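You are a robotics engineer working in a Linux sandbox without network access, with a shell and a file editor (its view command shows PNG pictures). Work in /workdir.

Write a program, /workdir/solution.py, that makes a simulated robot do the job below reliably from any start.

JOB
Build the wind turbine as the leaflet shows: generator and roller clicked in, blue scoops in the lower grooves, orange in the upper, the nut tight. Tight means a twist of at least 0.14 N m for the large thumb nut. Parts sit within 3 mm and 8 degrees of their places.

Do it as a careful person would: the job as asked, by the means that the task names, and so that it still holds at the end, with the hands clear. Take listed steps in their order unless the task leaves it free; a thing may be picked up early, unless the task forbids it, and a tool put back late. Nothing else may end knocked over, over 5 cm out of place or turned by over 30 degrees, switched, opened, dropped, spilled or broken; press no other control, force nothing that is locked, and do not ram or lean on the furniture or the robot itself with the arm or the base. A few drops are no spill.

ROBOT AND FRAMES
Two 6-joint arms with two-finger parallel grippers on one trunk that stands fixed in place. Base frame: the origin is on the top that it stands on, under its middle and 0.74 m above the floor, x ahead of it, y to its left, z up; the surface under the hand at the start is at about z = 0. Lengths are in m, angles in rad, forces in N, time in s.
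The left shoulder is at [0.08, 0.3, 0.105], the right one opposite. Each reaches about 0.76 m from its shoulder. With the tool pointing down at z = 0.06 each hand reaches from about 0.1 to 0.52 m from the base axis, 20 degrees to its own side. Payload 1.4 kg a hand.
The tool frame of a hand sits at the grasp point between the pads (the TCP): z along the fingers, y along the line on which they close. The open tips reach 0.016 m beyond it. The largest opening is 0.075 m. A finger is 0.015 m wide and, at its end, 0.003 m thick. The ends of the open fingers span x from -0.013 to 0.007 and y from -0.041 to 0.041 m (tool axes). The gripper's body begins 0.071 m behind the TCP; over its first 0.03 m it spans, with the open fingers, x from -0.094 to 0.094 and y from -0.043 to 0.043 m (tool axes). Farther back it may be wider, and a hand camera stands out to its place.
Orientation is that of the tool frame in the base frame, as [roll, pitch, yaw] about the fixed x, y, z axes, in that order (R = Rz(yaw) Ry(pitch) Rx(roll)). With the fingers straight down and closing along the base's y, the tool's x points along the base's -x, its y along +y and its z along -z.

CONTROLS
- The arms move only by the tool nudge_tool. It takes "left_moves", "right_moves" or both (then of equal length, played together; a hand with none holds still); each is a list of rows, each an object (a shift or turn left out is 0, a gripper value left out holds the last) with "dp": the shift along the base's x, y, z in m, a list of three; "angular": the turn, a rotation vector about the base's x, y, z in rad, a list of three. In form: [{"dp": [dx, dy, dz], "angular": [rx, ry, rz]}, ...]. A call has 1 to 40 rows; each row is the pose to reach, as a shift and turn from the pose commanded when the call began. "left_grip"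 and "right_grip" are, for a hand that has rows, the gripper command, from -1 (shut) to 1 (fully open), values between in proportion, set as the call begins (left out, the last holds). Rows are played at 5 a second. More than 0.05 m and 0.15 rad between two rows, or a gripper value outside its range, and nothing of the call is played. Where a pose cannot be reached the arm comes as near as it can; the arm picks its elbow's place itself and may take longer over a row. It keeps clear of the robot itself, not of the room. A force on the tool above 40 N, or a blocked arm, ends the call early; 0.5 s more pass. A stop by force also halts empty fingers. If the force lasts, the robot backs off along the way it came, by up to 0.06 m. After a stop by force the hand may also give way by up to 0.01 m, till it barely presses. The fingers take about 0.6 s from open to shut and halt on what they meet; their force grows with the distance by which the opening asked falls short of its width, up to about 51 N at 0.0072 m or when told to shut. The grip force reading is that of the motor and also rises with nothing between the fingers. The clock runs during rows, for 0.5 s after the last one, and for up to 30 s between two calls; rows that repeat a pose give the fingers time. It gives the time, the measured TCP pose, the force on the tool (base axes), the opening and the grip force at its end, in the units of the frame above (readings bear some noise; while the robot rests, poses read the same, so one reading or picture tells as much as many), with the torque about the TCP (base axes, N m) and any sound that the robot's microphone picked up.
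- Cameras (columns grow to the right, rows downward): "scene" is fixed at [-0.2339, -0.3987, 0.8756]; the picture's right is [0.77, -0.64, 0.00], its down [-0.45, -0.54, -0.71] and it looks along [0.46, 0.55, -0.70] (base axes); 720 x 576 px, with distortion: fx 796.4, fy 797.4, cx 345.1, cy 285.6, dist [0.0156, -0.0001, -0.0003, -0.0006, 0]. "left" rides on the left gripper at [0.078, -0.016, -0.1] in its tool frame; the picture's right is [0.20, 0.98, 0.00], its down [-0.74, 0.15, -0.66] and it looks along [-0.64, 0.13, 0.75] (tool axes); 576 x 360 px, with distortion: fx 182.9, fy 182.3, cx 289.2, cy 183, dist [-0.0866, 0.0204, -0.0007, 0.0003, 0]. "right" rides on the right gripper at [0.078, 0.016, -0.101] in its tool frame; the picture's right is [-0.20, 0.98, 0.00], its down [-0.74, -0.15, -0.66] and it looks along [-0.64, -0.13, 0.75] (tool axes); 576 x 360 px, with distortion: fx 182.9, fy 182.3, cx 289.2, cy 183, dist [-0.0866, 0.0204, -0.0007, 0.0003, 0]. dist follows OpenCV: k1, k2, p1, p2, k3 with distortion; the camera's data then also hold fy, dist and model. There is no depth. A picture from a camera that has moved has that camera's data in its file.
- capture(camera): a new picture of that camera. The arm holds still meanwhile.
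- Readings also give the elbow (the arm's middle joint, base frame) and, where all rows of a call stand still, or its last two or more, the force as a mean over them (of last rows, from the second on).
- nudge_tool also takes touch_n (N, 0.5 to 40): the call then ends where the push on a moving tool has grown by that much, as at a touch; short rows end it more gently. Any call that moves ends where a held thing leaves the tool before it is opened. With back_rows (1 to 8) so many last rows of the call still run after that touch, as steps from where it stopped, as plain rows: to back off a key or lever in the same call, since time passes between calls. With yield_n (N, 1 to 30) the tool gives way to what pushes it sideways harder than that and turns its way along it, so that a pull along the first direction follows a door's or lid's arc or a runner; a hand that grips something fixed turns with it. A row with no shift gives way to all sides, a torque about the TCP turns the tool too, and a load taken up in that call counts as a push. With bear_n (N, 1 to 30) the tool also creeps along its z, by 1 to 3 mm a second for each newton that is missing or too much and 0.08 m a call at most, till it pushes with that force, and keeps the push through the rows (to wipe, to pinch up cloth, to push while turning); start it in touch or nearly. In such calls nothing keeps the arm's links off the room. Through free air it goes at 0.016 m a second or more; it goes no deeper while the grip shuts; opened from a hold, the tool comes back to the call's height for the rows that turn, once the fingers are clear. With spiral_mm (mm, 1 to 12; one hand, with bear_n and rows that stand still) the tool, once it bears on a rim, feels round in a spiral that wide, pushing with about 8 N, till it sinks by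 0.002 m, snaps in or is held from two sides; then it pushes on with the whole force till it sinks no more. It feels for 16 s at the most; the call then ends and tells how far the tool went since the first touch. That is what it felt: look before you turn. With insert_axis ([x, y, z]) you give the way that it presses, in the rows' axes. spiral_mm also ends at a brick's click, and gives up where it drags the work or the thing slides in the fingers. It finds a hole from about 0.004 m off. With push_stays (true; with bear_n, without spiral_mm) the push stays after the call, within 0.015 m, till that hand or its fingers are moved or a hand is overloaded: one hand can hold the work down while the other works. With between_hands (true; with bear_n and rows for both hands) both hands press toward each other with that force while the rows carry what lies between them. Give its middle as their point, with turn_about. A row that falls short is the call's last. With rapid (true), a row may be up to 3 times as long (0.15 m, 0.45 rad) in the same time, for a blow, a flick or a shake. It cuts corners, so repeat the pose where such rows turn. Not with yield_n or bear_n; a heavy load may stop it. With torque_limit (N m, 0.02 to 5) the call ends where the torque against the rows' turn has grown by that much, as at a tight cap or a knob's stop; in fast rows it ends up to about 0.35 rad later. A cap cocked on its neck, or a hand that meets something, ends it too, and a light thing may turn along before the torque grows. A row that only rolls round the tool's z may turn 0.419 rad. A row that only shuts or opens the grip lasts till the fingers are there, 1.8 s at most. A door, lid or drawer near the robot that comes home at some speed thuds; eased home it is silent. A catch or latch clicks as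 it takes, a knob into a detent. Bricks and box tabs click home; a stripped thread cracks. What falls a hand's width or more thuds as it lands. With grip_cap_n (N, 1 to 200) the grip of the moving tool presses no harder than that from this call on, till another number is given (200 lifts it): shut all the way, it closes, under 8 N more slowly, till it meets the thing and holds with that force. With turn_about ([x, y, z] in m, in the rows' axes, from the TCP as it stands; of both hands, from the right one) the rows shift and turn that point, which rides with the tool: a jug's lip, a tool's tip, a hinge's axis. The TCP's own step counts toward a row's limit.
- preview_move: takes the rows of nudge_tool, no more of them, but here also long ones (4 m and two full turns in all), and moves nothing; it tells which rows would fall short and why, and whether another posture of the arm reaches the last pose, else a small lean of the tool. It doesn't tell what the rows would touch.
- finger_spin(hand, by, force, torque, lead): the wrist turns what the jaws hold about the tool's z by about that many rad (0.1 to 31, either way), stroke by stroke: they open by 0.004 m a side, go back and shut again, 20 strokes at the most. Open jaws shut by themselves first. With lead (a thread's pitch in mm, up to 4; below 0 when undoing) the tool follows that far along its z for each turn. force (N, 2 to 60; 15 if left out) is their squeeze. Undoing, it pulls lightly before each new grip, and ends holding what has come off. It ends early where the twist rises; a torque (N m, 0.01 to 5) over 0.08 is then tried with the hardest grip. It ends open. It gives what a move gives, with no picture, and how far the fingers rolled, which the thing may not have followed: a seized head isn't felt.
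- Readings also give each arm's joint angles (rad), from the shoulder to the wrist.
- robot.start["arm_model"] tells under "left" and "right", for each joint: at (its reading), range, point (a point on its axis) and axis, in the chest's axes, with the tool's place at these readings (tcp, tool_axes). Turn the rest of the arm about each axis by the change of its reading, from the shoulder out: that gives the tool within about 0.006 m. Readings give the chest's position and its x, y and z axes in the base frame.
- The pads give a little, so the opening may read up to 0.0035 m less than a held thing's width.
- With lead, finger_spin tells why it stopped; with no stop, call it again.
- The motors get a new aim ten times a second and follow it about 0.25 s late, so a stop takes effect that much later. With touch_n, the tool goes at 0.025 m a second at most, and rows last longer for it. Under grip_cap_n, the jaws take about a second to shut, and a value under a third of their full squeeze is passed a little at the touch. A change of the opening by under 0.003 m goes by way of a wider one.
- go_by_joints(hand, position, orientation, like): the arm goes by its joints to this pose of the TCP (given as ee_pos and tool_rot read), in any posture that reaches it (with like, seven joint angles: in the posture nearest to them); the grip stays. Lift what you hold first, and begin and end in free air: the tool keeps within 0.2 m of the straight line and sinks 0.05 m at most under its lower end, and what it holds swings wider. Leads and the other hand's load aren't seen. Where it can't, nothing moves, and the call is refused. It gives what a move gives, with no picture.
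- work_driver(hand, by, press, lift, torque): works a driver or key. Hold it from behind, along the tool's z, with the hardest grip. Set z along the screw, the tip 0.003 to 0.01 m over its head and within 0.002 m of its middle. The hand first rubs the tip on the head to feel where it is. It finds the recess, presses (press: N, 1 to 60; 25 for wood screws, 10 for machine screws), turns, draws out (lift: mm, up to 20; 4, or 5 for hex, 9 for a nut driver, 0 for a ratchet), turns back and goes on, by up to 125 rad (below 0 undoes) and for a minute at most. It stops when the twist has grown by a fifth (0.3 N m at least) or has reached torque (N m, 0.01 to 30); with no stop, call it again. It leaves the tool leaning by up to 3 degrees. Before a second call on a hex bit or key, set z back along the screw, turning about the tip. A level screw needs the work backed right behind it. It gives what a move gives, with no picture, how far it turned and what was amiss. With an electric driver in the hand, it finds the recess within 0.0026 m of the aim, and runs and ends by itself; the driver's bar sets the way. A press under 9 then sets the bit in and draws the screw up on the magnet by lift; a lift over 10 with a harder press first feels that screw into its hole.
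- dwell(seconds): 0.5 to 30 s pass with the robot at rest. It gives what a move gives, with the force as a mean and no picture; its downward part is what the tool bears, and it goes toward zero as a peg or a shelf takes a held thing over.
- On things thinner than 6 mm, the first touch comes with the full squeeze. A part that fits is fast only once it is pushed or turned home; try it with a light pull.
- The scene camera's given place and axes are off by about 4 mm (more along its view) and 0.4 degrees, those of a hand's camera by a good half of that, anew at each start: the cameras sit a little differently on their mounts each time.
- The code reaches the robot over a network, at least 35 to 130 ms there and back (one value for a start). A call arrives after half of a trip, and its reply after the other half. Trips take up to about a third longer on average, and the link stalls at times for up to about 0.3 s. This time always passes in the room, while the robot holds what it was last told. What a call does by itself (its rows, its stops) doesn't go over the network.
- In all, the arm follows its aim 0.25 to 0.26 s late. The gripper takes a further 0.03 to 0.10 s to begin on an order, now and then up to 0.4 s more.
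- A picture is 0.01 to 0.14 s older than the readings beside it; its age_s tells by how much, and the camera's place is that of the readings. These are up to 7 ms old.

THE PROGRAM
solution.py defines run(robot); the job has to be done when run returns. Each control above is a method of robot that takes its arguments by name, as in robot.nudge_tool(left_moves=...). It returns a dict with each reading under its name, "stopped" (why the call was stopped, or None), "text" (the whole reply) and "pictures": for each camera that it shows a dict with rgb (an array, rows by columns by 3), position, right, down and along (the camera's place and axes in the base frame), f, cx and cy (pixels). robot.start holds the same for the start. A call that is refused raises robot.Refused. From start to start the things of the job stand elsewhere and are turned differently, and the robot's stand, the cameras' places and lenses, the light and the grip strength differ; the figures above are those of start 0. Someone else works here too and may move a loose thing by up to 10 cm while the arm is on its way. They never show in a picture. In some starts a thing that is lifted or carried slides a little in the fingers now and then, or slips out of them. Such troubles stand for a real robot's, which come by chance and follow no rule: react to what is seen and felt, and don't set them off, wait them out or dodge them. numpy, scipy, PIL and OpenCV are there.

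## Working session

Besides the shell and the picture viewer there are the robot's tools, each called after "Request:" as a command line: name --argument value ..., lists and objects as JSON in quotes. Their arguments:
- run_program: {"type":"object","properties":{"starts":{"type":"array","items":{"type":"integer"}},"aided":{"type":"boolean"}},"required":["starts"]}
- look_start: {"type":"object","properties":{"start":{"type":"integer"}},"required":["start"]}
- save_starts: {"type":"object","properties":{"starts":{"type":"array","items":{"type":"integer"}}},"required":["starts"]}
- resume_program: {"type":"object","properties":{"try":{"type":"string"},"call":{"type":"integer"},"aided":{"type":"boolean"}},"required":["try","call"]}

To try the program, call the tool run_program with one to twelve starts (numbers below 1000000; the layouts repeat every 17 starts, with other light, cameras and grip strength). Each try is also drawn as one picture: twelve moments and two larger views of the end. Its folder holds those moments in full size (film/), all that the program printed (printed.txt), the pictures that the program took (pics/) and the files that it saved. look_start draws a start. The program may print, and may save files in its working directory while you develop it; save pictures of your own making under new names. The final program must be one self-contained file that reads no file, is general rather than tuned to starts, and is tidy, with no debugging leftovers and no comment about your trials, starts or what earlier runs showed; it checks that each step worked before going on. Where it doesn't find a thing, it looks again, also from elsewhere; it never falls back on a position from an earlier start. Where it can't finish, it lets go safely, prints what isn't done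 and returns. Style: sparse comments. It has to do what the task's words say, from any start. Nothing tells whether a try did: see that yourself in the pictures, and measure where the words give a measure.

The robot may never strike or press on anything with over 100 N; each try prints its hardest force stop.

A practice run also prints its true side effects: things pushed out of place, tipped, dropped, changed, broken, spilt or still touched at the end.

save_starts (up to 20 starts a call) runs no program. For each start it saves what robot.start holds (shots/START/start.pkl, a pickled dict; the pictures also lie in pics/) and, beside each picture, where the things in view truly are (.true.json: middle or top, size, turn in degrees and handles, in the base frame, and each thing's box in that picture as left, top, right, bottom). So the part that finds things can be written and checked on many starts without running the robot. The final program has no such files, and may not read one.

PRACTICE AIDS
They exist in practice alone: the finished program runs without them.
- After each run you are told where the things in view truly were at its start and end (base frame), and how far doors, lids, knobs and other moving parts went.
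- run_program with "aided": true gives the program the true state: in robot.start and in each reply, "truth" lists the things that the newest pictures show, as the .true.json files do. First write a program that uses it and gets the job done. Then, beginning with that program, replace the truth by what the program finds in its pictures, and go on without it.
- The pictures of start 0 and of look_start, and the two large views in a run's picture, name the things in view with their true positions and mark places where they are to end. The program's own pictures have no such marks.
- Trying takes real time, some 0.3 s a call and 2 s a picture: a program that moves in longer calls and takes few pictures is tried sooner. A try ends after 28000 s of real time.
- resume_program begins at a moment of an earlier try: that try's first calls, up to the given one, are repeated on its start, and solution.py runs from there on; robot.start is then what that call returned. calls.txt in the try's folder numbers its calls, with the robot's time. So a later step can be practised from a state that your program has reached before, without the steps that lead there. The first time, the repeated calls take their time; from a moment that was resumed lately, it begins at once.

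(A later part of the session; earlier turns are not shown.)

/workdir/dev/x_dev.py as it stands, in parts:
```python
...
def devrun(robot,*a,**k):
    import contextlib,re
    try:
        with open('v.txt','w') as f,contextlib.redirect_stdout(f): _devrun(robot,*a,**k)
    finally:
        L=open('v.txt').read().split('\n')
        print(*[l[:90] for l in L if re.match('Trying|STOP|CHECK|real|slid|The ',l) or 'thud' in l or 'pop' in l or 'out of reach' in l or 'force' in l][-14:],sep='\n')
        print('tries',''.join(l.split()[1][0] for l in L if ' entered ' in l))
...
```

```bash
cd /workdir && ls && wc -l dev/*.py && cat > solution.py <<'EOF'
import sys
sys.path.insert(0, '/workdir/dev')
from x_dev import devrun
def run(robot):
    devrun(robot)
EOF
cat dev/a_core.py dev/b_shapes.py
```

```text
dev
dev_029
dev_old
pics
runs
shots
solution.py
start0
tmp
   165 dev/a_core.py
   223 dev/b_shapes.py
   272 dev/c_vision.py
    96 dev/d_body.py
   150 dev/e_find.py
   219 dev/f_arm.py
   191 dev/g_cell.py
   136 dev/h_plan.py
   353 dev/i_job.py
    29 dev/x_ba.py
   121 dev/x_dev.py
    55 dev/x_fake.py
    34 dev/x_probe.py
     8 dev/x_sheet.py
    47 dev/x_util.py
  2099 total
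"""Builds the wind turbine kit in the order of its leaflet."""
import collections
import functools
import itertools

import cv2
import numpy as np
from scipy.sparse.csgraph import dijkstra
from scipy.spatial import ConvexHull
from scipy.spatial.distance import cdist
from scipy.spatial.transform import Rotation

debug = note = lambda *a: None
MM = 0.001
DEG = np.pi / 180
UP = np.array([0.0, 0.0, 1.0])


# ---------------------------------------------------------------- geometry

def rot_x(a):
    c, s = np.cos(a), np.sin(a)
    return np.array([[1, 0, 0], [0, c, -s], [0, s, c]])


def rot_y(a):
    c, s = np.cos(a), np.sin(a)
    return np.array([[c, 0, s], [0, 1, 0], [-s, 0, c]])


def rot_z(a):
    c, s = np.cos(a), np.sin(a)
    return np.array([[c, -s, 0], [s, c, 0], [0, 0, 1]])


def rot_exp(v):
    return cv2.Rodrigues(np.array(v, float))[0]


def rot_log(R):
    return Rotation.from_matrix(R).as_rotvec()


def wrap(a, period=2 * np.pi):
    return (a + period / 2) % period - period / 2


def norm(v):
    return np.sqrt(np.sum(np.square(v), axis=-1))


def unit(v):
    return v / np.maximum(norm(v), 1e-12)[..., None]


def heading(v):
    return np.arctan2(v[1], v[0])


def polar(a, r=1.0, z=0.0):
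    return np.stack(np.broadcast_arrays(r * np.cos(a), r * np.sin(a), z), -1)


class Pose:
    def __init__(self, p=(0, 0, 0), R=None):
        self.p = np.array(p, float)
        self.R = np.eye(3) if R is None else R

    def __matmul__(self, other):
        return Pose(self.p + self.R @ other.p, self.R @ other.R)

    def __call__(self, points):
        return np.asarray(points, float) @ self.R.T + self.p

    def inv(self):
        return Pose(-self.p @ self.R, self.R.T)

    def local(self, points):
        return (points - self.p) @ self.R

    def shifted(self, d):
        return Pose(self.p + d, self.R)

    def raised(self, dz):
        return self.shifted(dz * UP)

    def plus(self, step):
        """Shift by step[:3] and turn about the own origin by step[3:], both in outer axes."""
        return Pose(self.p + step[:3], rot_exp(step[3:]) @ self.R)

    def minus(self, other):
        return np.r_[self.p - other.p, rot_log(self.R @ other.R.T)]

    @property
    def yaw(self):
        return heading(self.R[:, 0])

    @property
    def lean(self):
        return np.arccos(np.clip(self.R[2, 2], -1, 1))


def upright(p, yaw=0.0):
    return Pose(p, rot_z(yaw))


# -------------------------------------------------------------- kinematics

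FINGERS_DOWN = np.diag([-1.0, 1.0, -1.0])
LINKS = np.array([[0.02, 0, 0], [0, 0, 0.264], [0.245, 0, 0.06], [0, 0, -0.074], [0, 0, 0], [-0.044, 0, -0.1663]])
JOINT_AXES = (2, 1, 1, 1, 0, 2)
JOINT_LOW = np.array([-2.58, -1.536, -1.536, -3.107, -1.536, -2.059])
JOINT_HIGH = np.array([2.58, 2.059, 1.483, -0.035, 1.536, 2.059])
SIDE = {'left': 1, 'right': -1}


def hand_rotation(yaw, tilt):
    """Pads upright, the camera looking along yaw, the fingers leaning that way by tilt."""
    return rot_z(yaw) @ rot_y(-tilt) @ FINGERS_DOWN


def arm_root(hand):
    return np.array([0.06, 0.3 * SIDE[hand], 0.105])


def forward(hand, q):
    """Tool pose, joint points and joint axes."""
    p, R = arm_root(hand), np.eye(3)
    points, axes = np.empty((6, 3)), np.empty((6, 3))
    for j, axis in enumerate(JOINT_AXES):
        points[j], axes[j] = p, R[:, axis]
        R = R @ (rot_x, rot_y, rot_z)[axis](q[j])
        p = p + R @ LINKS[j]
    return Pose(p, R @ FINGERS_DOWN), points, axes


def inverse(hand, pose):
    """Joint angles with the elbow up, or None beyond reach. Limits are not applied."""
    R = pose.R @ FINGERS_DOWN
    wrist = pose.p - R @ LINKS[5] - arm_root(hand)
    q1 = heading(wrist)
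    M = rot_z(-q1) @ R
    pitch, q5, q6 = np.arctan2(M[0, 2], M[2, 2]), -np.arcsin(np.clip(M[1, 2], -1, 1)), np.arctan2(M[1, 0], M[1, 1])
    r = np.hypot(wrist[0], wrist[1]) - LINKS[0, 0] - LINKS[3, 2] * np.sin(pitch)
    z = wrist[2] - LINKS[3, 2] * np.cos(pitch)
    upper, fore = norm(LINKS[1]), norm(LINKS[2])
    cosine = (r * r + z * z - upper ** 2 - fore ** 2) / (2 * upper * fore)
    if abs(cosine) >= 1:
        return None
    bend = np.arccos(cosine)
    q2 = np.arctan2(r, z) - np.arctan2(fore * np.sin(bend), upper + fore * cosine)
    q3 = bend - np.arctan2(LINKS[2, 0], LINKS[2, 2])
    return np.array([q1, q2, q3, pitch - q2 - q3, q5, q6])


def joint_room(q):
    """Least distance to a joint's end or to the outstretched elbow."""
    if q is None:
        return -1.0
    return min(np.min(q - JOINT_LOW), np.min(JOINT_HIGH - q), q[2] + 1.05)


def jacobian(hand, q, point=None):
    pose, points, axes = forward(hand, q)
    return np.vstack([np.cross(axes, (pose.p if point is None else point) - points).T, axes.T])
from a_core import *


# ------------------------------------------------------------------ shapes

COLOURS = {
    'table': (140, 140, 140), 'pine': (52, 92, 70), 'green': (45, 120, 50), 'blue': (40, 70, 145),
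    'orange': (180, 92, 35), 'yellow': (210, 172, 42), 'red': (150, 35, 30), 'black': (38, 38, 38),
    'white': (190, 190, 190), 'groove': (135, 135, 135), 'slate': (105, 122, 145), 'steel': (130, 130, 130),
    'brass': (140, 120, 70), 'hole': (45, 45, 45), 'void': (4, 4, 4), 'finger': (55, 55, 55),
    'print': (140, 140, 140), 'unknown': (100, 100, 100),
}
PAINT = {name: i for i, name in enumerate(COLOURS)}
OPPONENT = np.array([[1 / 3, 1 / 3, 1 / 3], [0.7071, -0.7071, 0], [0.4082, 0.4082, -0.8165]], np.float32)
SHADES = np.array(list(COLOURS.values())) @ OPPONENT.T


def spread(length, step, least):
    n = int(np.clip(length / step, least, 70))
    return (np.arange(n) + 0.5) / n


def straight(a, b, out, step):
    s = spread(norm(b - a), step, 1)[:, None]
    return a + s * (b - a), np.tile(unit(b - a), (len(s), 1)), np.tile(out, (len(s), 1))


class Round:
    """Upright cylinder, tube or half tube (mm). Its edges: T top, B bottom, t and b inner, S sides, E ends."""

    def __init__(self, paint, radius, z0, z1, edges='', bore=0.0, at=(0, 0), facing=None):
        self.paint, self.edges, self.facing = PAINT[paint], edges, facing
        self.radius, self.bore, self.z0, self.z1 = radius * MM, bore * MM, z0 * MM, z1 * MM
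        self.at = np.array([at[0], at[1], 0]) * MM
        self.corners = self.at + np.array([[-self.radius, -self.radius, self.z0], [self.radius, self.radius, self.z1]])

    def covers(self, x, y):
        return True if self.facing is None else x * np.cos(self.facing) + y * np.sin(self.facing) >= 0

    def distance(self, points):
        x, y, z = ((points - self.at) @ rot_z(self.facing or 0)).T
        if self.facing is None:
            side = np.hypot(x, y) - self.radius
        else:
            middle = (self.radius + self.bore) / 2
            side = np.where(x > 0, np.abs(np.hypot(x, y) - middle), np.hypot(x, np.abs(y) - middle))
            side = side - (self.radius - middle)
        over = np.maximum(z - self.z1, self.z0 - z)
        return np.hypot(np.maximum(side, 0), np.maximum(over, 0)) + np.minimum(np.maximum(side, over), 0)

    def depth(self, eye, rays):
        ex, ey, ez = eye - self.at
        dx, dy, dz = rays.T
        a, b = dx * dx + dy * dy + 1e-12, ex * dx + ey * dy
        t = ((self.z1 if ez > self.z0 else self.z0) - ez) / (dz + 1e-12)
        x, y = ex + t * dx, ey + t * dy
        rr = x * x + y * y
        best = np.where((rr <= self.radius ** 2) & (rr >= self.bore ** 2) & (t > 0) & self.covers(x, y), t, np.inf)
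        for r in (self.radius, self.bore) if self.bore else (self.radius,):
            disc = b * b - a * (ex * ex + ey * ey - r * r)
            root = np.sqrt(np.abs(disc))
            for sign in (-1, 1) if self.bore else (-1,):
                t = (sign * root - b) / a
                z = ez + t * dz
                hit = (disc > 0) & (t > 0) & (t < best) & (z >= self.z0) & (z <= self.z1)
                best = np.where(hit & self.covers(ex + t * dx, ey + t * dy), t, best)
        return best

    def arc(self, step):
        span = 2 * np.pi if self.facing is None else np.pi
        return (self.facing or 0) + span * (spread(self.radius * span, step, 10) - 0.5)

    def curves(self, eye, step):
        """Edges as (points, tangents, directions out of the solid)."""
        a = self.arc(step)
        for key, r, z, out, up in (('T', self.radius, self.z1, 1, 1), ('B', self.radius, self.z0, 1, 0),
                                   ('t', self.bore, self.z1, -1, 1), ('b', self.bore, self.z0, -1, 0)):
            if key in self.edges and r > step / 2:
                yield self.at + polar(a, r, z), polar(a + np.pi / 2), polar(a, out, up)
        posts = []
        away = np.hypot(*(eye - self.at)[:2])
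        if 'S' in self.edges and away > self.radius:
            for a in heading(eye - self.at) + np.arccos(self.radius / away) * np.array([-1, 1]):
                if self.covers(np.cos(a), np.sin(a)):
                    posts.append((polar(a, self.radius), polar(a)))
        if 'E' in self.edges:
            for a in self.facing + np.array([-np.pi, np.pi]) / 2:
                posts += [(polar(a, r), polar(a, out) - polar(self.facing))
                          for r, out in ((self.radius, 1), (self.bore, -1))]
        for foot, out in posts:
            yield straight(self.at + foot + self.z0 * UP, self.at + foot + self.z1 * UP, out, step)


class Block:
    """Convex solid given by its corners (mm); its edges are pairs of their numbers."""

    def __init__(self, paint, corners, edges=()):
        self.paint, self.corners, self.edges = PAINT[paint], np.array(list(corners)) * MM, edges
        self.planes = np.unique(ConvexHull(self.corners).equations.round(7), axis=0)

    def distance(self, points):
        return (points @ self.planes[:, :3].T + self.planes[:, 3]).max(1)

    def depth(self, eye, rays):
        rate = rays @ self.planes[:, :3].T + 1e-12
        t = -(self.planes[:, :3] @ eye + self.planes[:, 3]) / rate
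        enter, leave = np.where(rate < 0, t, -np.inf).max(1), np.where(rate > 0, t, np.inf).min(1)
        return np.where((enter < leave) & (enter > 0), enter, np.inf)

    def curves(self, eye, step):
        for i, j in self.edges:
            a, b = self.corners[i], self.corners[j]
            faces = np.abs(self.planes @ np.r_[(a + b) / 2, 1]) < 1e-6
            yield straight(a, b, self.planes[faces, :3].sum(0), step)


class Clutter(Block):
    """A region that is taken up by other things, except round the places where parts have stood."""

    def __init__(self, *sides):
        super().__init__('unknown', itertools.product(*sides))
        self.clearings = [np.zeros(2)]

    def distance(self, points):
        return np.maximum(super().distance(points), 0.05 - cdist(points[:, :2], self.clearings).min(1))


class Balls:
    """Rough bulk of the robot's parts (m)."""
    paint = PAINT['unknown']

    def __init__(self, centres, radii):
        self.centres, self.radii = centres, radii
        self.corners = np.vstack([centres - radii[:, None], centres + radii[:, None]])

    def distance(self, points):
        return (cdist(points, self.centres) - self.radii).min(1)

    def depth(self, eye, rays):
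        along = rays @ (self.centres - eye).T
        inside = along ** 2 - norm(self.centres - eye) ** 2 + self.radii ** 2
        return np.where((inside > 0) & (along > 0), along, np.inf).min(1)


def box(paint, xs, ys, zs, edges=()):
    return Block(paint, itertools.product(xs, ys, zs), edges)


class Shape:
    def __init__(self, *solids):
        self.solids = solids
        corners = np.vstack([s.corners for s in solids])
        self.middle = (corners.min(0) + corners.max(0)) / 2
        self.size = norm(corners.max(0) - self.middle)
        self.radius, self.height = corners[:, 0].max(), corners[:, 2].max()


DIM = dict(
    bx0=-54.3, bx1=84.3, by=49.4, bz=15.2, boss_r=8, boss_z=37, shaft_r=3.95, shaft_z=195, sock_x=35, sock_r=17, sock_b=14.5,
    sock_z=21, led_x=69.5, led_y=-34, led_r=2.4, led_z=27,
    gen_r=13.6, gen_z=23.1, gen_foot=2, col_r=3.4, col_z=24.5, pin_r=1.2, pin_z=35,
    rol_r=6.7, rol_z=11.8, rol_h=1.7,
    bea_r=11, bea_z=8, seal_o=9.1, seal_i=6.3, bea_h=4.3,
    whe_r=27.9, whe_z=8.7, whe_y=25.1, whe_yz=8.9, whe_hub=9, whe_top=12.9, whe_h=4,
    pla_r=52, pla_z=2.9, hub_r=9, hub_z=56, pla_h=4, gro_c=30, gro_z=8.8, gro_o=18.8, gro_i=15.2,
    sco_r=17.9, sco_i=16.1, sco_z=52,
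    dis_r=52, dis_z=2.4, dis_hub=9, dis_top=14, dis_h=3.9,
    nut_r=14.5, nut_z=15, nut_h=4.2, bz0=1.2, sco_0=.9, rol_0=1, whe_0=.7, pla_0=1.3, dis_0=1.4, nut_0=3,
    fin_z=14.0, fin_zb=14.4, fin_f=7, fin_b=-4.8, fin_t=2.3, fin_B=-29.5, fin_T=7.45, fin_F=7.2, fin_y=-0.25, fin_Y=0.25)
BOX_EDGES = [(i, i + bit) for i in range(8) for bit in (1, 2, 4) if not i & bit]
THIRDS = np.arange(3) * 2 * np.pi / 3


def make_shapes(D):
    d = type('D', (), D)
    def scoop(paint):
        return Shape(Round(paint, d.sco_r, d.sco_0, d.sco_z, 'TBtbSE', d.sco_i, facing=0))
    def finger(side):
        tip = [(d.fin_b, d.fin_y, d.fin_zb), (d.fin_b, d.fin_t, d.fin_zb), (d.fin_f, d.fin_y, d.fin_z), (d.fin_f, d.fin_t, d.fin_z),
               (d.fin_B, d.fin_Y, -15), (d.fin_B, d.fin_T, -15), (d.fin_F, d.fin_Y, -15), (d.fin_F, d.fin_T, -15)]
        root = tip[4:] + [(x, y, z) for z in (-52, -72) for x in (-58, 7) for y in (2, 24)]
        return Shape(Block('finger', np.array(tip) * (1, side, 1), ((0, 4), (3, 7), (0, 2), (2, 3))),
                     Block('unknown', np.array(root) * (1, side, 1)))
    return {
        'base': Shape(box('pine', (d.bx0, d.bx1), (-d.by, d.by), (d.bz0, d.bz), BOX_EDGES), Round('pine', d.boss_r, d.bz, d.boss_z),
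                      Round('steel', d.shaft_r, d.boss_z, d.shaft_z, 'S'), Round('steel', 3, d.shaft_z, 198),
                      Round('pine', d.sock_r, d.bz, d.sock_z, '', d.sock_b, (d.sock_x, 0)),
                      Round('red', d.led_r, d.bz, d.led_z, 'S', at=(d.led_x, d.led_y)), box('unknown', (-73, 103), (-11, 11), (0, 3))),
        'generator': Shape(Round('slate', d.gen_r, d.gen_foot, d.gen_z, 'TBS'), Round('black', d.gen_r - .1, 0, d.gen_foot),
                           Round('brass', d.col_r, d.gen_z, d.col_z, 'TB'), Round('steel', d.pin_r, d.col_z, d.pin_z)),
        'roller': Shape(Round('red', d.rol_r, d.rol_0, d.rol_z, 'TBS'), Round('hole', d.rol_h, 2, d.rol_z + .05, 'T')),
        'bearing': Shape(Round('steel', d.bea_r, 0, d.bea_z), Round('black', d.seal_o, 1, d.bea_z + .05, 'Tt', d.seal_i),
                         Round('black', d.bea_h, 1, d.bea_z + .05)),
        'wheel': Shape(Round('black', d.whe_r, d.whe_0, d.whe_z, 'TBS'), Round('yellow', d.whe_y, 1, d.whe_yz, 'T'),
                       Round('yellow', d.whe_hub, 1, d.whe_top), Round('hole', d.whe_h, 1, d.whe_top + .05, 'T')),
        'plate': Shape(Round('white', d.pla_r, d.pla_0, d.pla_z, 'TB'), Round('white', d.hub_r, 0, d.hub_z, 'TS'),
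                       Round('hole', d.pla_h, 1, d.hub_z + .05, 'T'),
                       *(Round('white', 20.5, 3, d.gro_z, '', 13.5, polar(a, d.gro_c), a + np.pi / 2) for a in THIRDS),
                       *(Round('groove', d.gro_o, 3, d.gro_z + .05, 'Tt', d.gro_i, polar(a, d.gro_c), a + np.pi / 2) for a in THIRDS)),
        'blue': scoop('blue'), 'orange': scoop('orange'),
        'disc': Shape(Round('green', d.dis_r, d.dis_0, d.dis_z, 'TB'), Round('green', d.dis_hub, 0, d.dis_top, 'TS'),
                      Round('hole', d.dis_h, 1, d.dis_top + .05, 'T')),
        'nut': Shape(Round('black', d.nut_r, d.nut_0, d.nut_z, 'TBS'), Round('black', 8, 0, d.nut_0),
                     Round('void', d.nut_h, 1, d.nut_z + .05, 'T')),
        'finger+': finger(1), 'finger-': finger(-1),
    }


SHAPES = make_shapes(DIM)
SHAPES['palm'] = Shape(box('unknown', (-94, 8), (-45, 45), (-95, -64)), Round('unknown', 30, -220, -95, at=(-44, 0)))
SHAPES['leaflets'] = Shape(*(Block('print', [(x, *yz) for x in ends for yz in ((205, 0), (205, 8), (370, 260), (420, 260), (420, 0))])
                             for ends in ((-245, 245), (440, 900))))
SHAPES['wall'] = Shape(box('unknown', (-600, -490), (-600, 600), (0, 900)))
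SHAPES['other kit'] = Shape(Clutter((345, 900), (-125, 190), (0, 56)))
SHAPES['trunk'] = Shape(Round('unknown', 53, 0, 30), Round('unknown', 42, 30, 60),
                        Balls(np.linspace((0, 0, 0.08), (-0.16, 0, 0.54), 20), np.full(20, 0.03)),
                        Balls(np.array([(-0.16, 0, 0.6), (-0.115, 0, 0.68)]), np.array([0.04, 0.06])),
                        *(Round('unknown', 45, 0, 80, at=(60, y)) for y in (-300, 300)),
                        *(box('unknown', (20, 100), (y - 103, y + 103), (0, 22)) for y in (-300, 300)))
SHAPES['trunk margin'] = Shape(Round('unknown', 65, 0, 42))
ROUND = ('generator', 'roller', 'bearing', 'wheel', 'disc', 'nut')
GROOVE = upright((0.030, 0, 0.003), np.pi / 2)
GROOVE_DEPTH = 0.006
```

```bash
cd /workdir && cat dev/i_job.py
```

```text
from h_plan import *


# ---------------------------------------------------------- handling parts

WIDE = (10, 5, 3, 2)


def grip_motions(part):
    """How a held part can move, one a column: along the pads, across them, up; sway, pitch, and spin about its axis."""
    axes = np.array([np.cross((0, 1, 0), part.state.R[:, 2]), (0, 1, 0), part.state.R[:, 2]])
    pivots = np.outer((1, 1, 0), PINCH - part.state.p)
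    return np.hstack([np.vstack([axes.T, 0 * axes]) * MM, twists_about(pivots, axes) * DEG])


def grip_doubt(part, *deviations):
    """Covariance of a held part from the standard deviations of those motions in mm and degrees."""
    A = grip_motions(part) * deviations
    return A @ A.T


def notice_slide(arm, view):
    """Moves the held part in the hand if its edges show much better somewhere else."""
    part, before, belief = arm.held, arm.held.state, arm.cell.belief
    wide = grip_doubt(part, 2, 0.3, 4, 1, 5, 4)

    def refit(drop, cov):
        part.state = before.shifted(-drop * arm.tool.world.R[2])
        outlines = Belief().assume(part, cov).fit(arm.cell.sightings([view], [part]), (5, 3, 2))
        return sum(o.evidence for o in outlines), agrees(outlines, part, 0.6), part.state

    least = refit(0, belief.cov[belief.slots[part], belief.slots[part]] + wide / 100)[0]
    evidence, fits, state = max((refit(drop * MM, wide) for drop in (0, 3, 6)), key=lambda result: result[0])
    part.state = before
    if fits and evidence > 1.3 * least + 1:
        debug('slid', round(least, 1), round(evidence, 1), np.linalg.solve(grip_motions(part), state.minus(before)))
        part.state = state
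        belief.loosen(part, wide)


def observe(arm, reaches=(5, 3, 2), scene=False):
    """Looks with the hand's camera, and with the scene's if asked; gives the things that are not where expected."""
    views = [arm.cell.view(arm)] + ([arm.cell.view()] if scene else [])
    if arm.held and arm.held.kind != 'bearing':
        notice_slide(arm, views[0])
    return arm.cell.look(*views, reaches=reaches)


def take_over(arm, part, grasp):
    """The pads centre the part and line it up with themselves; along them it stays where it stood."""
    cell, motions = arm.cell, grip_motions(Node(grasp.inv()))
    keep = motions @ np.diag([0.5 if part.kind in SCOOPS else 1, 0, 1, 0, 1, 1]) @ np.linalg.inv(motions)
    cell.belief.attach(part, arm.tool, keep)
    part.state = seated(part.kind, grasp).inv().plus(keep @ part.state.minus(grasp.inv()))
    deviations = (1.2, 0.5, 1.3, 1.5, 1.3, 5) if part.kind in SCOOPS else (0.8, 0.4, 0.7, 1, 1, 3)
    cell.belief.loosen(part, grip_doubt(part, *deviations))
    cell.loose.remove(part)
    arm.held, arm.held_gap = part, arm.gap


def pick(arm, part, grasp):
    cell, hold, planned = arm.cell, HOLDS[part.kind], part.world
    hover = (planned @ grasp).raised(hover_height(part.kind))
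    arm.travel(hover, open_gap(part.kind))
    cell.belief.loosen(part, doubt(3, 0, 0, 15))
    observe(arm, WIDE, scene=True)
    moved = part.world.minus(planned)
    if part not in cell.loose or norm(moved[:3]) > 8 * MM or abs(moved[5]) > 12 * DEG:
        raise Setback(f'the {part.kind} is not where it was')
    arm.slide((part.world @ grasp).raised(6 * MM), 0.025)
    if part not in observe(arm):
        arm.sink(PINCH, (part.world @ grasp)(PINCH))
        arm.play([arm.aim] * 6, 0, grip_cap_n=hold.squeeze)
        debug('closed', (arm.tool.world.inv() @ part.world).minus(grasp.inv())[:3] / MM, 'gap', round(arm.gap / MM, 1))
    if not max(hold.width - 3.5, 1.3) < arm.gap / MM < hold.width + 4.5:
        arm.grip(open_gap(part.kind))
        arm.slide(hover, 0.04)
        raise Setback(f'the fingers missed the {part.kind}')
    take_over(arm, part, grasp)
    arm.slide(arm.tool.world.raised(0.02), 0.04)
    observe(arm, WIDE)


def set_down(arm, poses=None):
    cell, part = arm.cell, arm.held
    poses = poses or standing(part.kind, free_spots(cell, part.kind, part))
    costs, turn = table_efforts(arm, part, poses, [part.state.inv()])
    if np.isinf(costs.min(initial=np.inf)):
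        raise Setback(f'there is no room to put down the {part.kind}')
    pose = poses[costs.argmin()] @ turns(part.kind)[turn[costs.argmin(), 0]]
    arm.travel(pose.raised(0.02) @ part.state.inv())
    observe(arm, scene=True)
    arm.slide(pose.raised(6 * MM) @ part.state.inv(), 0.02)
    arm.sink(part.state.p, pose.p - 4 * MM * UP, 4 * MM, press=2)
    part.state, part.parent, arm.held = upright(part.world.p * (1, 1, 0), part.world.yaw), None, None
    cell.loose.append(part)
    cell.belief.assume(part, doubt(3, yaw=10))
    arm.grip(open_gap(part.kind))
    arm.slide(arm.tool.world.raised(hover_height(part.kind) + 0.01), 0.03)
    observe(arm)


def fetch(cell, kind, holds, own_costs, fitting_costs):
    """Gets a part of this kind into the building hand, held so that it can be fitted."""
    builder, helper = cell.arms
    for _ in range(3):
        cell.search(kind)
        plan = plan_fetch(cell, kind, holds, own_costs, fitting_costs)
        debug('plan', kind, round(plan.cost, 1), plan.arm.hand, (plan.part.world.p[:2] / MM).round(), 'tilt', round(np.arccos(-plan.grasp.R[2, 2]) / DEG), 'arc', round(heading(plan.grasp((0.004, 0, 0.016))) / DEG), 'spot', plan.spot and (plan.spot.p / MM).round())
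        cell.make_way_for(plan.arm)
        if plan.arm is helper and helper.surveys < 2:
            cell.survey(helper, lambda: helper.surveys >= 2)
            continue
        pick(plan.arm, plan.part, plan.grasp)
        if plan.spot is None:
            return
        set_down(plan.arm, [plan.spot])
    raise Setback(f'the {kind} could not be brought within reach')


# ---------------------------------------------------------------- building

SHAFT_TOP, THREAD_TOP, PITCH = 0.198, 0.192, 0.00125
# The leaflet's steps: kind, and the height on the shaft (mm) and turn (degrees) of those that go on it.
LEAFLET = (('generator',), ('roller',), ('bearing', 37), ('wheel', 45), ('plate', 58), *[('blue',)] * 3,
           ('plate', 114, 60), *[('orange',)] * 3, ('disc', 170), ('nut', 184))
# Where a part is tried next if it comes down on the rim: along the pads and across them (mm).
SEARCH = ((0, 0), (1.2, 0), (-1.2, 0), (0, 1.1), (0, -1.1), (0, 0), (2.3, 0), (-2.3, 0))
CLICKERS, SLIDERS = ('generator', 'roller'), ('bearing', 'wheel')


class Step:
    """Fits one part."""

    def __init__(self, cell, kind, height=None, yaw=0):
        self.cell, self.arm, self.kind, self.seat = cell, cell.arms[0], kind, None
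        costs, self.holds = zip(*grasps(kind))
        self.costs = np.array(costs)
        if kind in SCOOPS:
            plate = [part for part in cell.fitted if part.kind == 'plate'][-1]
            grooves, self.depth = [Node(turn @ GROOVE, plate) for turn in turns('plate')], GROOVE_DEPTH
            self.seats = [groove for groove in grooves if all(norm(groove.world.p - part.world.p) > 0.01 for part in cell.fitted)]
            return
        if kind == 'generator':
            parent, pose, self.depth = cell.base, Pose((0.035, 0, 0.016)), 5 * MM
        elif kind == 'roller':
            parent, pose, self.depth = cell.fitted[0], Pose((0, 0, 0.026)), 9 * MM
        else:
            parent, pose, self.depth = cell.base, upright(height * MM * UP, yaw * DEG), SHAFT_TOP - height * MM
        self.seats = [Node(pose @ turn, parent) for turn in turns(kind)]

    def efforts(self, holds, slack=0.5):
        """The effort of fitting with each grasp (rows) at each seat (columns)."""
        rises = (self.depth - 0.07 if self.kind in SLIDERS else 0, self.depth + 0.011)
        poses = [seat.world @ grasp for grasp in holds for seat in self.seats]
        return effort(self.arm, poses, rises, self.cell.obstacles(), release_gap(self.kind), slack).reshape(len(holds), -1)

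    def over(self, height):
        """The tool's pose that holds the part this high over its seat."""
        return self.seat.world.raised(height) @ self.arm.held.state.inv()

    def offset(self):
        return self.arm.held.world.p - self.seat.world.p

    def choose_seat(self):
        (costs,) = self.efforts([self.arm.held.state.inv()])
        if np.isinf(costs.min()):
            self.costs += [2 * (abs(grasp.lean - self.arm.held.state.lean) < 5 * DEG) for grasp in self.holds]
            set_down(self.arm)
            raise Setback(f'the {self.kind} sat badly in the fingers')
        self.seat = self.seats[sweep(costs)[0] if self.kind == 'nut' else costs.argmin()]

    def approach(self):
        arm, scoop = self.arm, self.kind in SCOOPS
        aside = unit((self.seat.world.p - self.cell.base.world.p) * (1, 1, 0)) * (0.012 if scoop else 0)
        arm.travel(self.over(self.depth + 0.012).shifted(aside))
        if scoop:
            self.cell.belief.loosen(self.seat.parent, doubt(0.1, 0, 0, 3))
        if arm.held in observe(arm, (8, 4, 2), scene=True):
            debug('held part is odd')

    def enter(self):
        """Brings the part past the rim of its seat, feeling round if it comes down on it."""
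        arm = self.arm
        dip = SHAFT_TOP - THREAD_TOP if self.kind == 'nut' else min(self.depth, 8 * MM)
        for along, across in SEARCH:
            shift = rot_z(arm.tool.world.yaw) @ (along, across, 0) * MM
            arm.slide(self.over(self.depth + 7 * MM).shifted(shift), 0.02)
            observe(arm)
            if self.offset()[2] < self.depth + 4.5 * MM or arm.held.world.lean > 1.5 * DEG:
                arm.slide(self.over(self.depth + 7 * MM).shifted(shift), 0.02)
            note(self, 'lined')
            arm.sink(arm.held.state.p, self.seat.world.p + shift + (self.depth - dip - 2 * MM) * UP, dip + 2 * MM)
            note(self, 'entered')
            if self.offset()[2] < self.depth - 0.6 * dip:
                return
            arm.slide(arm.tool.world.raised(6 * MM), 0.02)
            self.cell.belief.loosen(arm.held, grip_doubt(arm.held, 0.3, 0.1, 0.5, 0.3, 1.5, 1))
        set_down(arm)
        raise Setback(f'the {self.kind} did not go in')

    def lower(self):
        """Down the shaft as far as the hand can go."""
        arm = self.arm
        if self.kind in SLIDERS:
            heights = np.linspace(self.depth - 8 * MM, 0, 60)
            free = arm.clearance([arm.tool.angles_for(self.over(h)) for h in heights], [self.cell.base], 0.06)
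            arm.slide(self.over(heights[np.argmax(np.r_[free[1:], 0] < 8 * MM)]), 0.04)
        else:
            arm.slide(self.over(min(6 * MM, self.offset()[2])), 0.04)
            arm.sink(arm.held.state.p, self.seat.world.p, self.depth, press=14)
        note(self, 'lowered')

    def click_in(self):
        cell, arm = self.cell, self.arm
        wanted, start = CLICKERS.index(self.kind) + 1, arm.aim
        for _ in range(3):
            for push in np.arange(2, 13, 2) * MM:
                if cell.clicks >= wanted or arm.force[2] > 26:
                    break
                arm.play(arm.ramp(start.raised(-push), 0.01) + [start.raised(-push)])
            note(self, 'pressed')
            arm.play([arm.aim] + arm.ramp(start, 0.02) + [start], release_gap(self.kind))
            if cell.clicks >= wanted:
                return
            arm.grip(0, HOLDS[self.kind].squeeze)
        arm.slide(arm.tool.world.raised(self.depth + 0.01), 0.01)
        raise Setback(f'the {self.kind} did not click')

    def leave(self, height=0.0):
        """Counts the held part as fitted, this high over its seat, and opens the fingers."""
        part, self.arm.held = self.arm.held, None
        part.state, part.parent = self.seat.state.raised(height), self.seat.parent
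        self.cell.fitted.append(part)
        self.cell.belief.assume(part, doubt(0.4, 1.5, 2, 5) if part.kind in SCOOPS else doubt(0.2, 1.5, 0.3, 5))
        self.arm.grip(release_gap(self.kind))
        return part

    def stroke(self, nut, grasp):
        """Aims that turn the nut clockwise as far as the arm can follow."""
        seats = [self.seats[i] for i in sweep(self.efforts([grasp])[0])]
        yaws = np.unwrap([seat.world.yaw for seat in seats])
        axis = np.r_[self.seat.world.p[:2], nut.world.p[2] - MM]
        return [self.arm.aim_for(upright(axis, yaw) @ grasp) for yaw in np.arange(yaws[0], yaws[-1] - 0.05, -0.13)]

    def screw_on(self):
        cell, arm = self.cell, self.arm
        arm.play(self.stroke(arm.held, arm.held.state.inv()))
        idle = [arm.torque[2]]
        nut, grasp = self.leave(self.offset()[2]), grasp_pose(2 * MM * UP, 0, 35 * DEG)
        firm = False
        for count in range(70):
            aims = self.stroke(nut, grasp)
            arm.play([arm.aim] * 2 + arm.ramp(min(aims, key=lambda aim: norm(aim.minus(arm.aim))), 0.05), 0.042)
            arm.play([aim for aim in aims[::-1] if aim.minus(arm.aim)[5] > 0] + aims[:1])
            if firm or count % 5 == 0:
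                cell.belief.loosen(nut, doubt(0, 1, 0, 0))
                if nut in observe(arm):
                    break
                note(self, 'stroke')
            arm.grip(0, 40 if firm else 25)
            if firm and self.tighten(aims, np.median(idle)):
                return nut
            stopped = firm or arm.play(aims, torque_limit=0.15)['stopped']
            firm = bool(stopped) or arm.torque[2] > np.median(idle) + 0.12
            idle.append(arm.torque[2])
            nut.state = nut.state.raised(-PITCH * 0.13 * (len(aims) - 1) / (2 * np.pi))
        cell.fitted.remove(nut)
        arm.grip(0.042)
        arm.slide(arm.tool.world.raised(0.03), 0.03)
        raise Setback('the nut did not get tight')

    def tighten(self, aims, idle):
        """Turns on in small steps till the twist, less the joints' own friction, is well over what is asked."""
        for before, after in zip(aims, aims[1:]):
            for share in (1 / 3, 2 / 3, 1):
                if self.arm.play([before.plus(share * after.minus(before))])['stopped']:
                    return False
                debug('twist', self.arm.torque[2], idle)
                if self.arm.torque[2] > idle + 0.33:
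                    return True
        return False

    def check(self, part):
        arm = self.arm
        arm.slide(arm.tool.world.raised(hover_height(self.kind)), 0.03)
        odd = observe(arm, scene=True)
        off = part.state.minus(self.seat.state)
        debug('let go', part.kind, part in odd, off / np.repeat([MM, DEG], 3))
        if part in odd or norm(off[:3]) > 2.5 * MM or norm(off[3:]) > 7 * DEG:
            debug('CHECK FAILED')

    def run(self):
        if not self.arm.held:
            fitting = self.efforts([seated(self.kind, grasp) for grasp in self.holds], 1.5).min(1)
            fetch(self.cell, self.kind, self.holds, self.costs, fitting)
        self.choose_seat()
        self.approach()
        self.enter()
        if self.kind == 'nut':
            part = self.screw_on()
            self.arm.grip(0.042)
        else:
            if self.kind in CLICKERS:
                self.click_in()
            elif self.kind not in SCOOPS:
                self.lower()
            part = self.leave()
        self.check(part)


def sweep(costs):
    """The numbers of the easy turns next to the easiest, in clockwise order."""
    easy, first, last = costs < costs.min() + 1.5, costs.argmin(), costs.argmin()
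    while easy[(first + 1) % len(costs)] and first - last < 5:
        first += 1
    while easy[last - 1] and first - last < 10:
        last -= 1
    return np.arange(first, last - 1, -1) % len(costs)


def persist(cell, action, tries=6):
    for left in reversed(range(tries)):
        try:
            if cell.arms[1].held:
                set_down(cell.arms[1])
            return action()
        except (Setback, cell.robot.Refused) as trouble:
            if not left:
                raise
            print(f'Trying again: {trouble}.')


def withdraw(cell):
    for arm in cell.arms:
        try:
            if arm.held:
                set_down(arm)
            cell.park(arm)
        except (Setback, cell.robot.Refused) as trouble:
            print(f'The {arm.hand} arm stays where it is: {trouble}.')


def run(robot):
    cell, done = Cell(robot), 0
    try:
        persist(cell, cell.explore, 2)
        for step in LEAFLET:
            persist(cell, Step(cell, *step).run)
            done += 1
    except (Setback, robot.Refused) as trouble:
        print(f'Stopped: {trouble}. Not fitted:', ', '.join(step[0] for step in LEAFLET[done:]))
    withdraw(cell)
```

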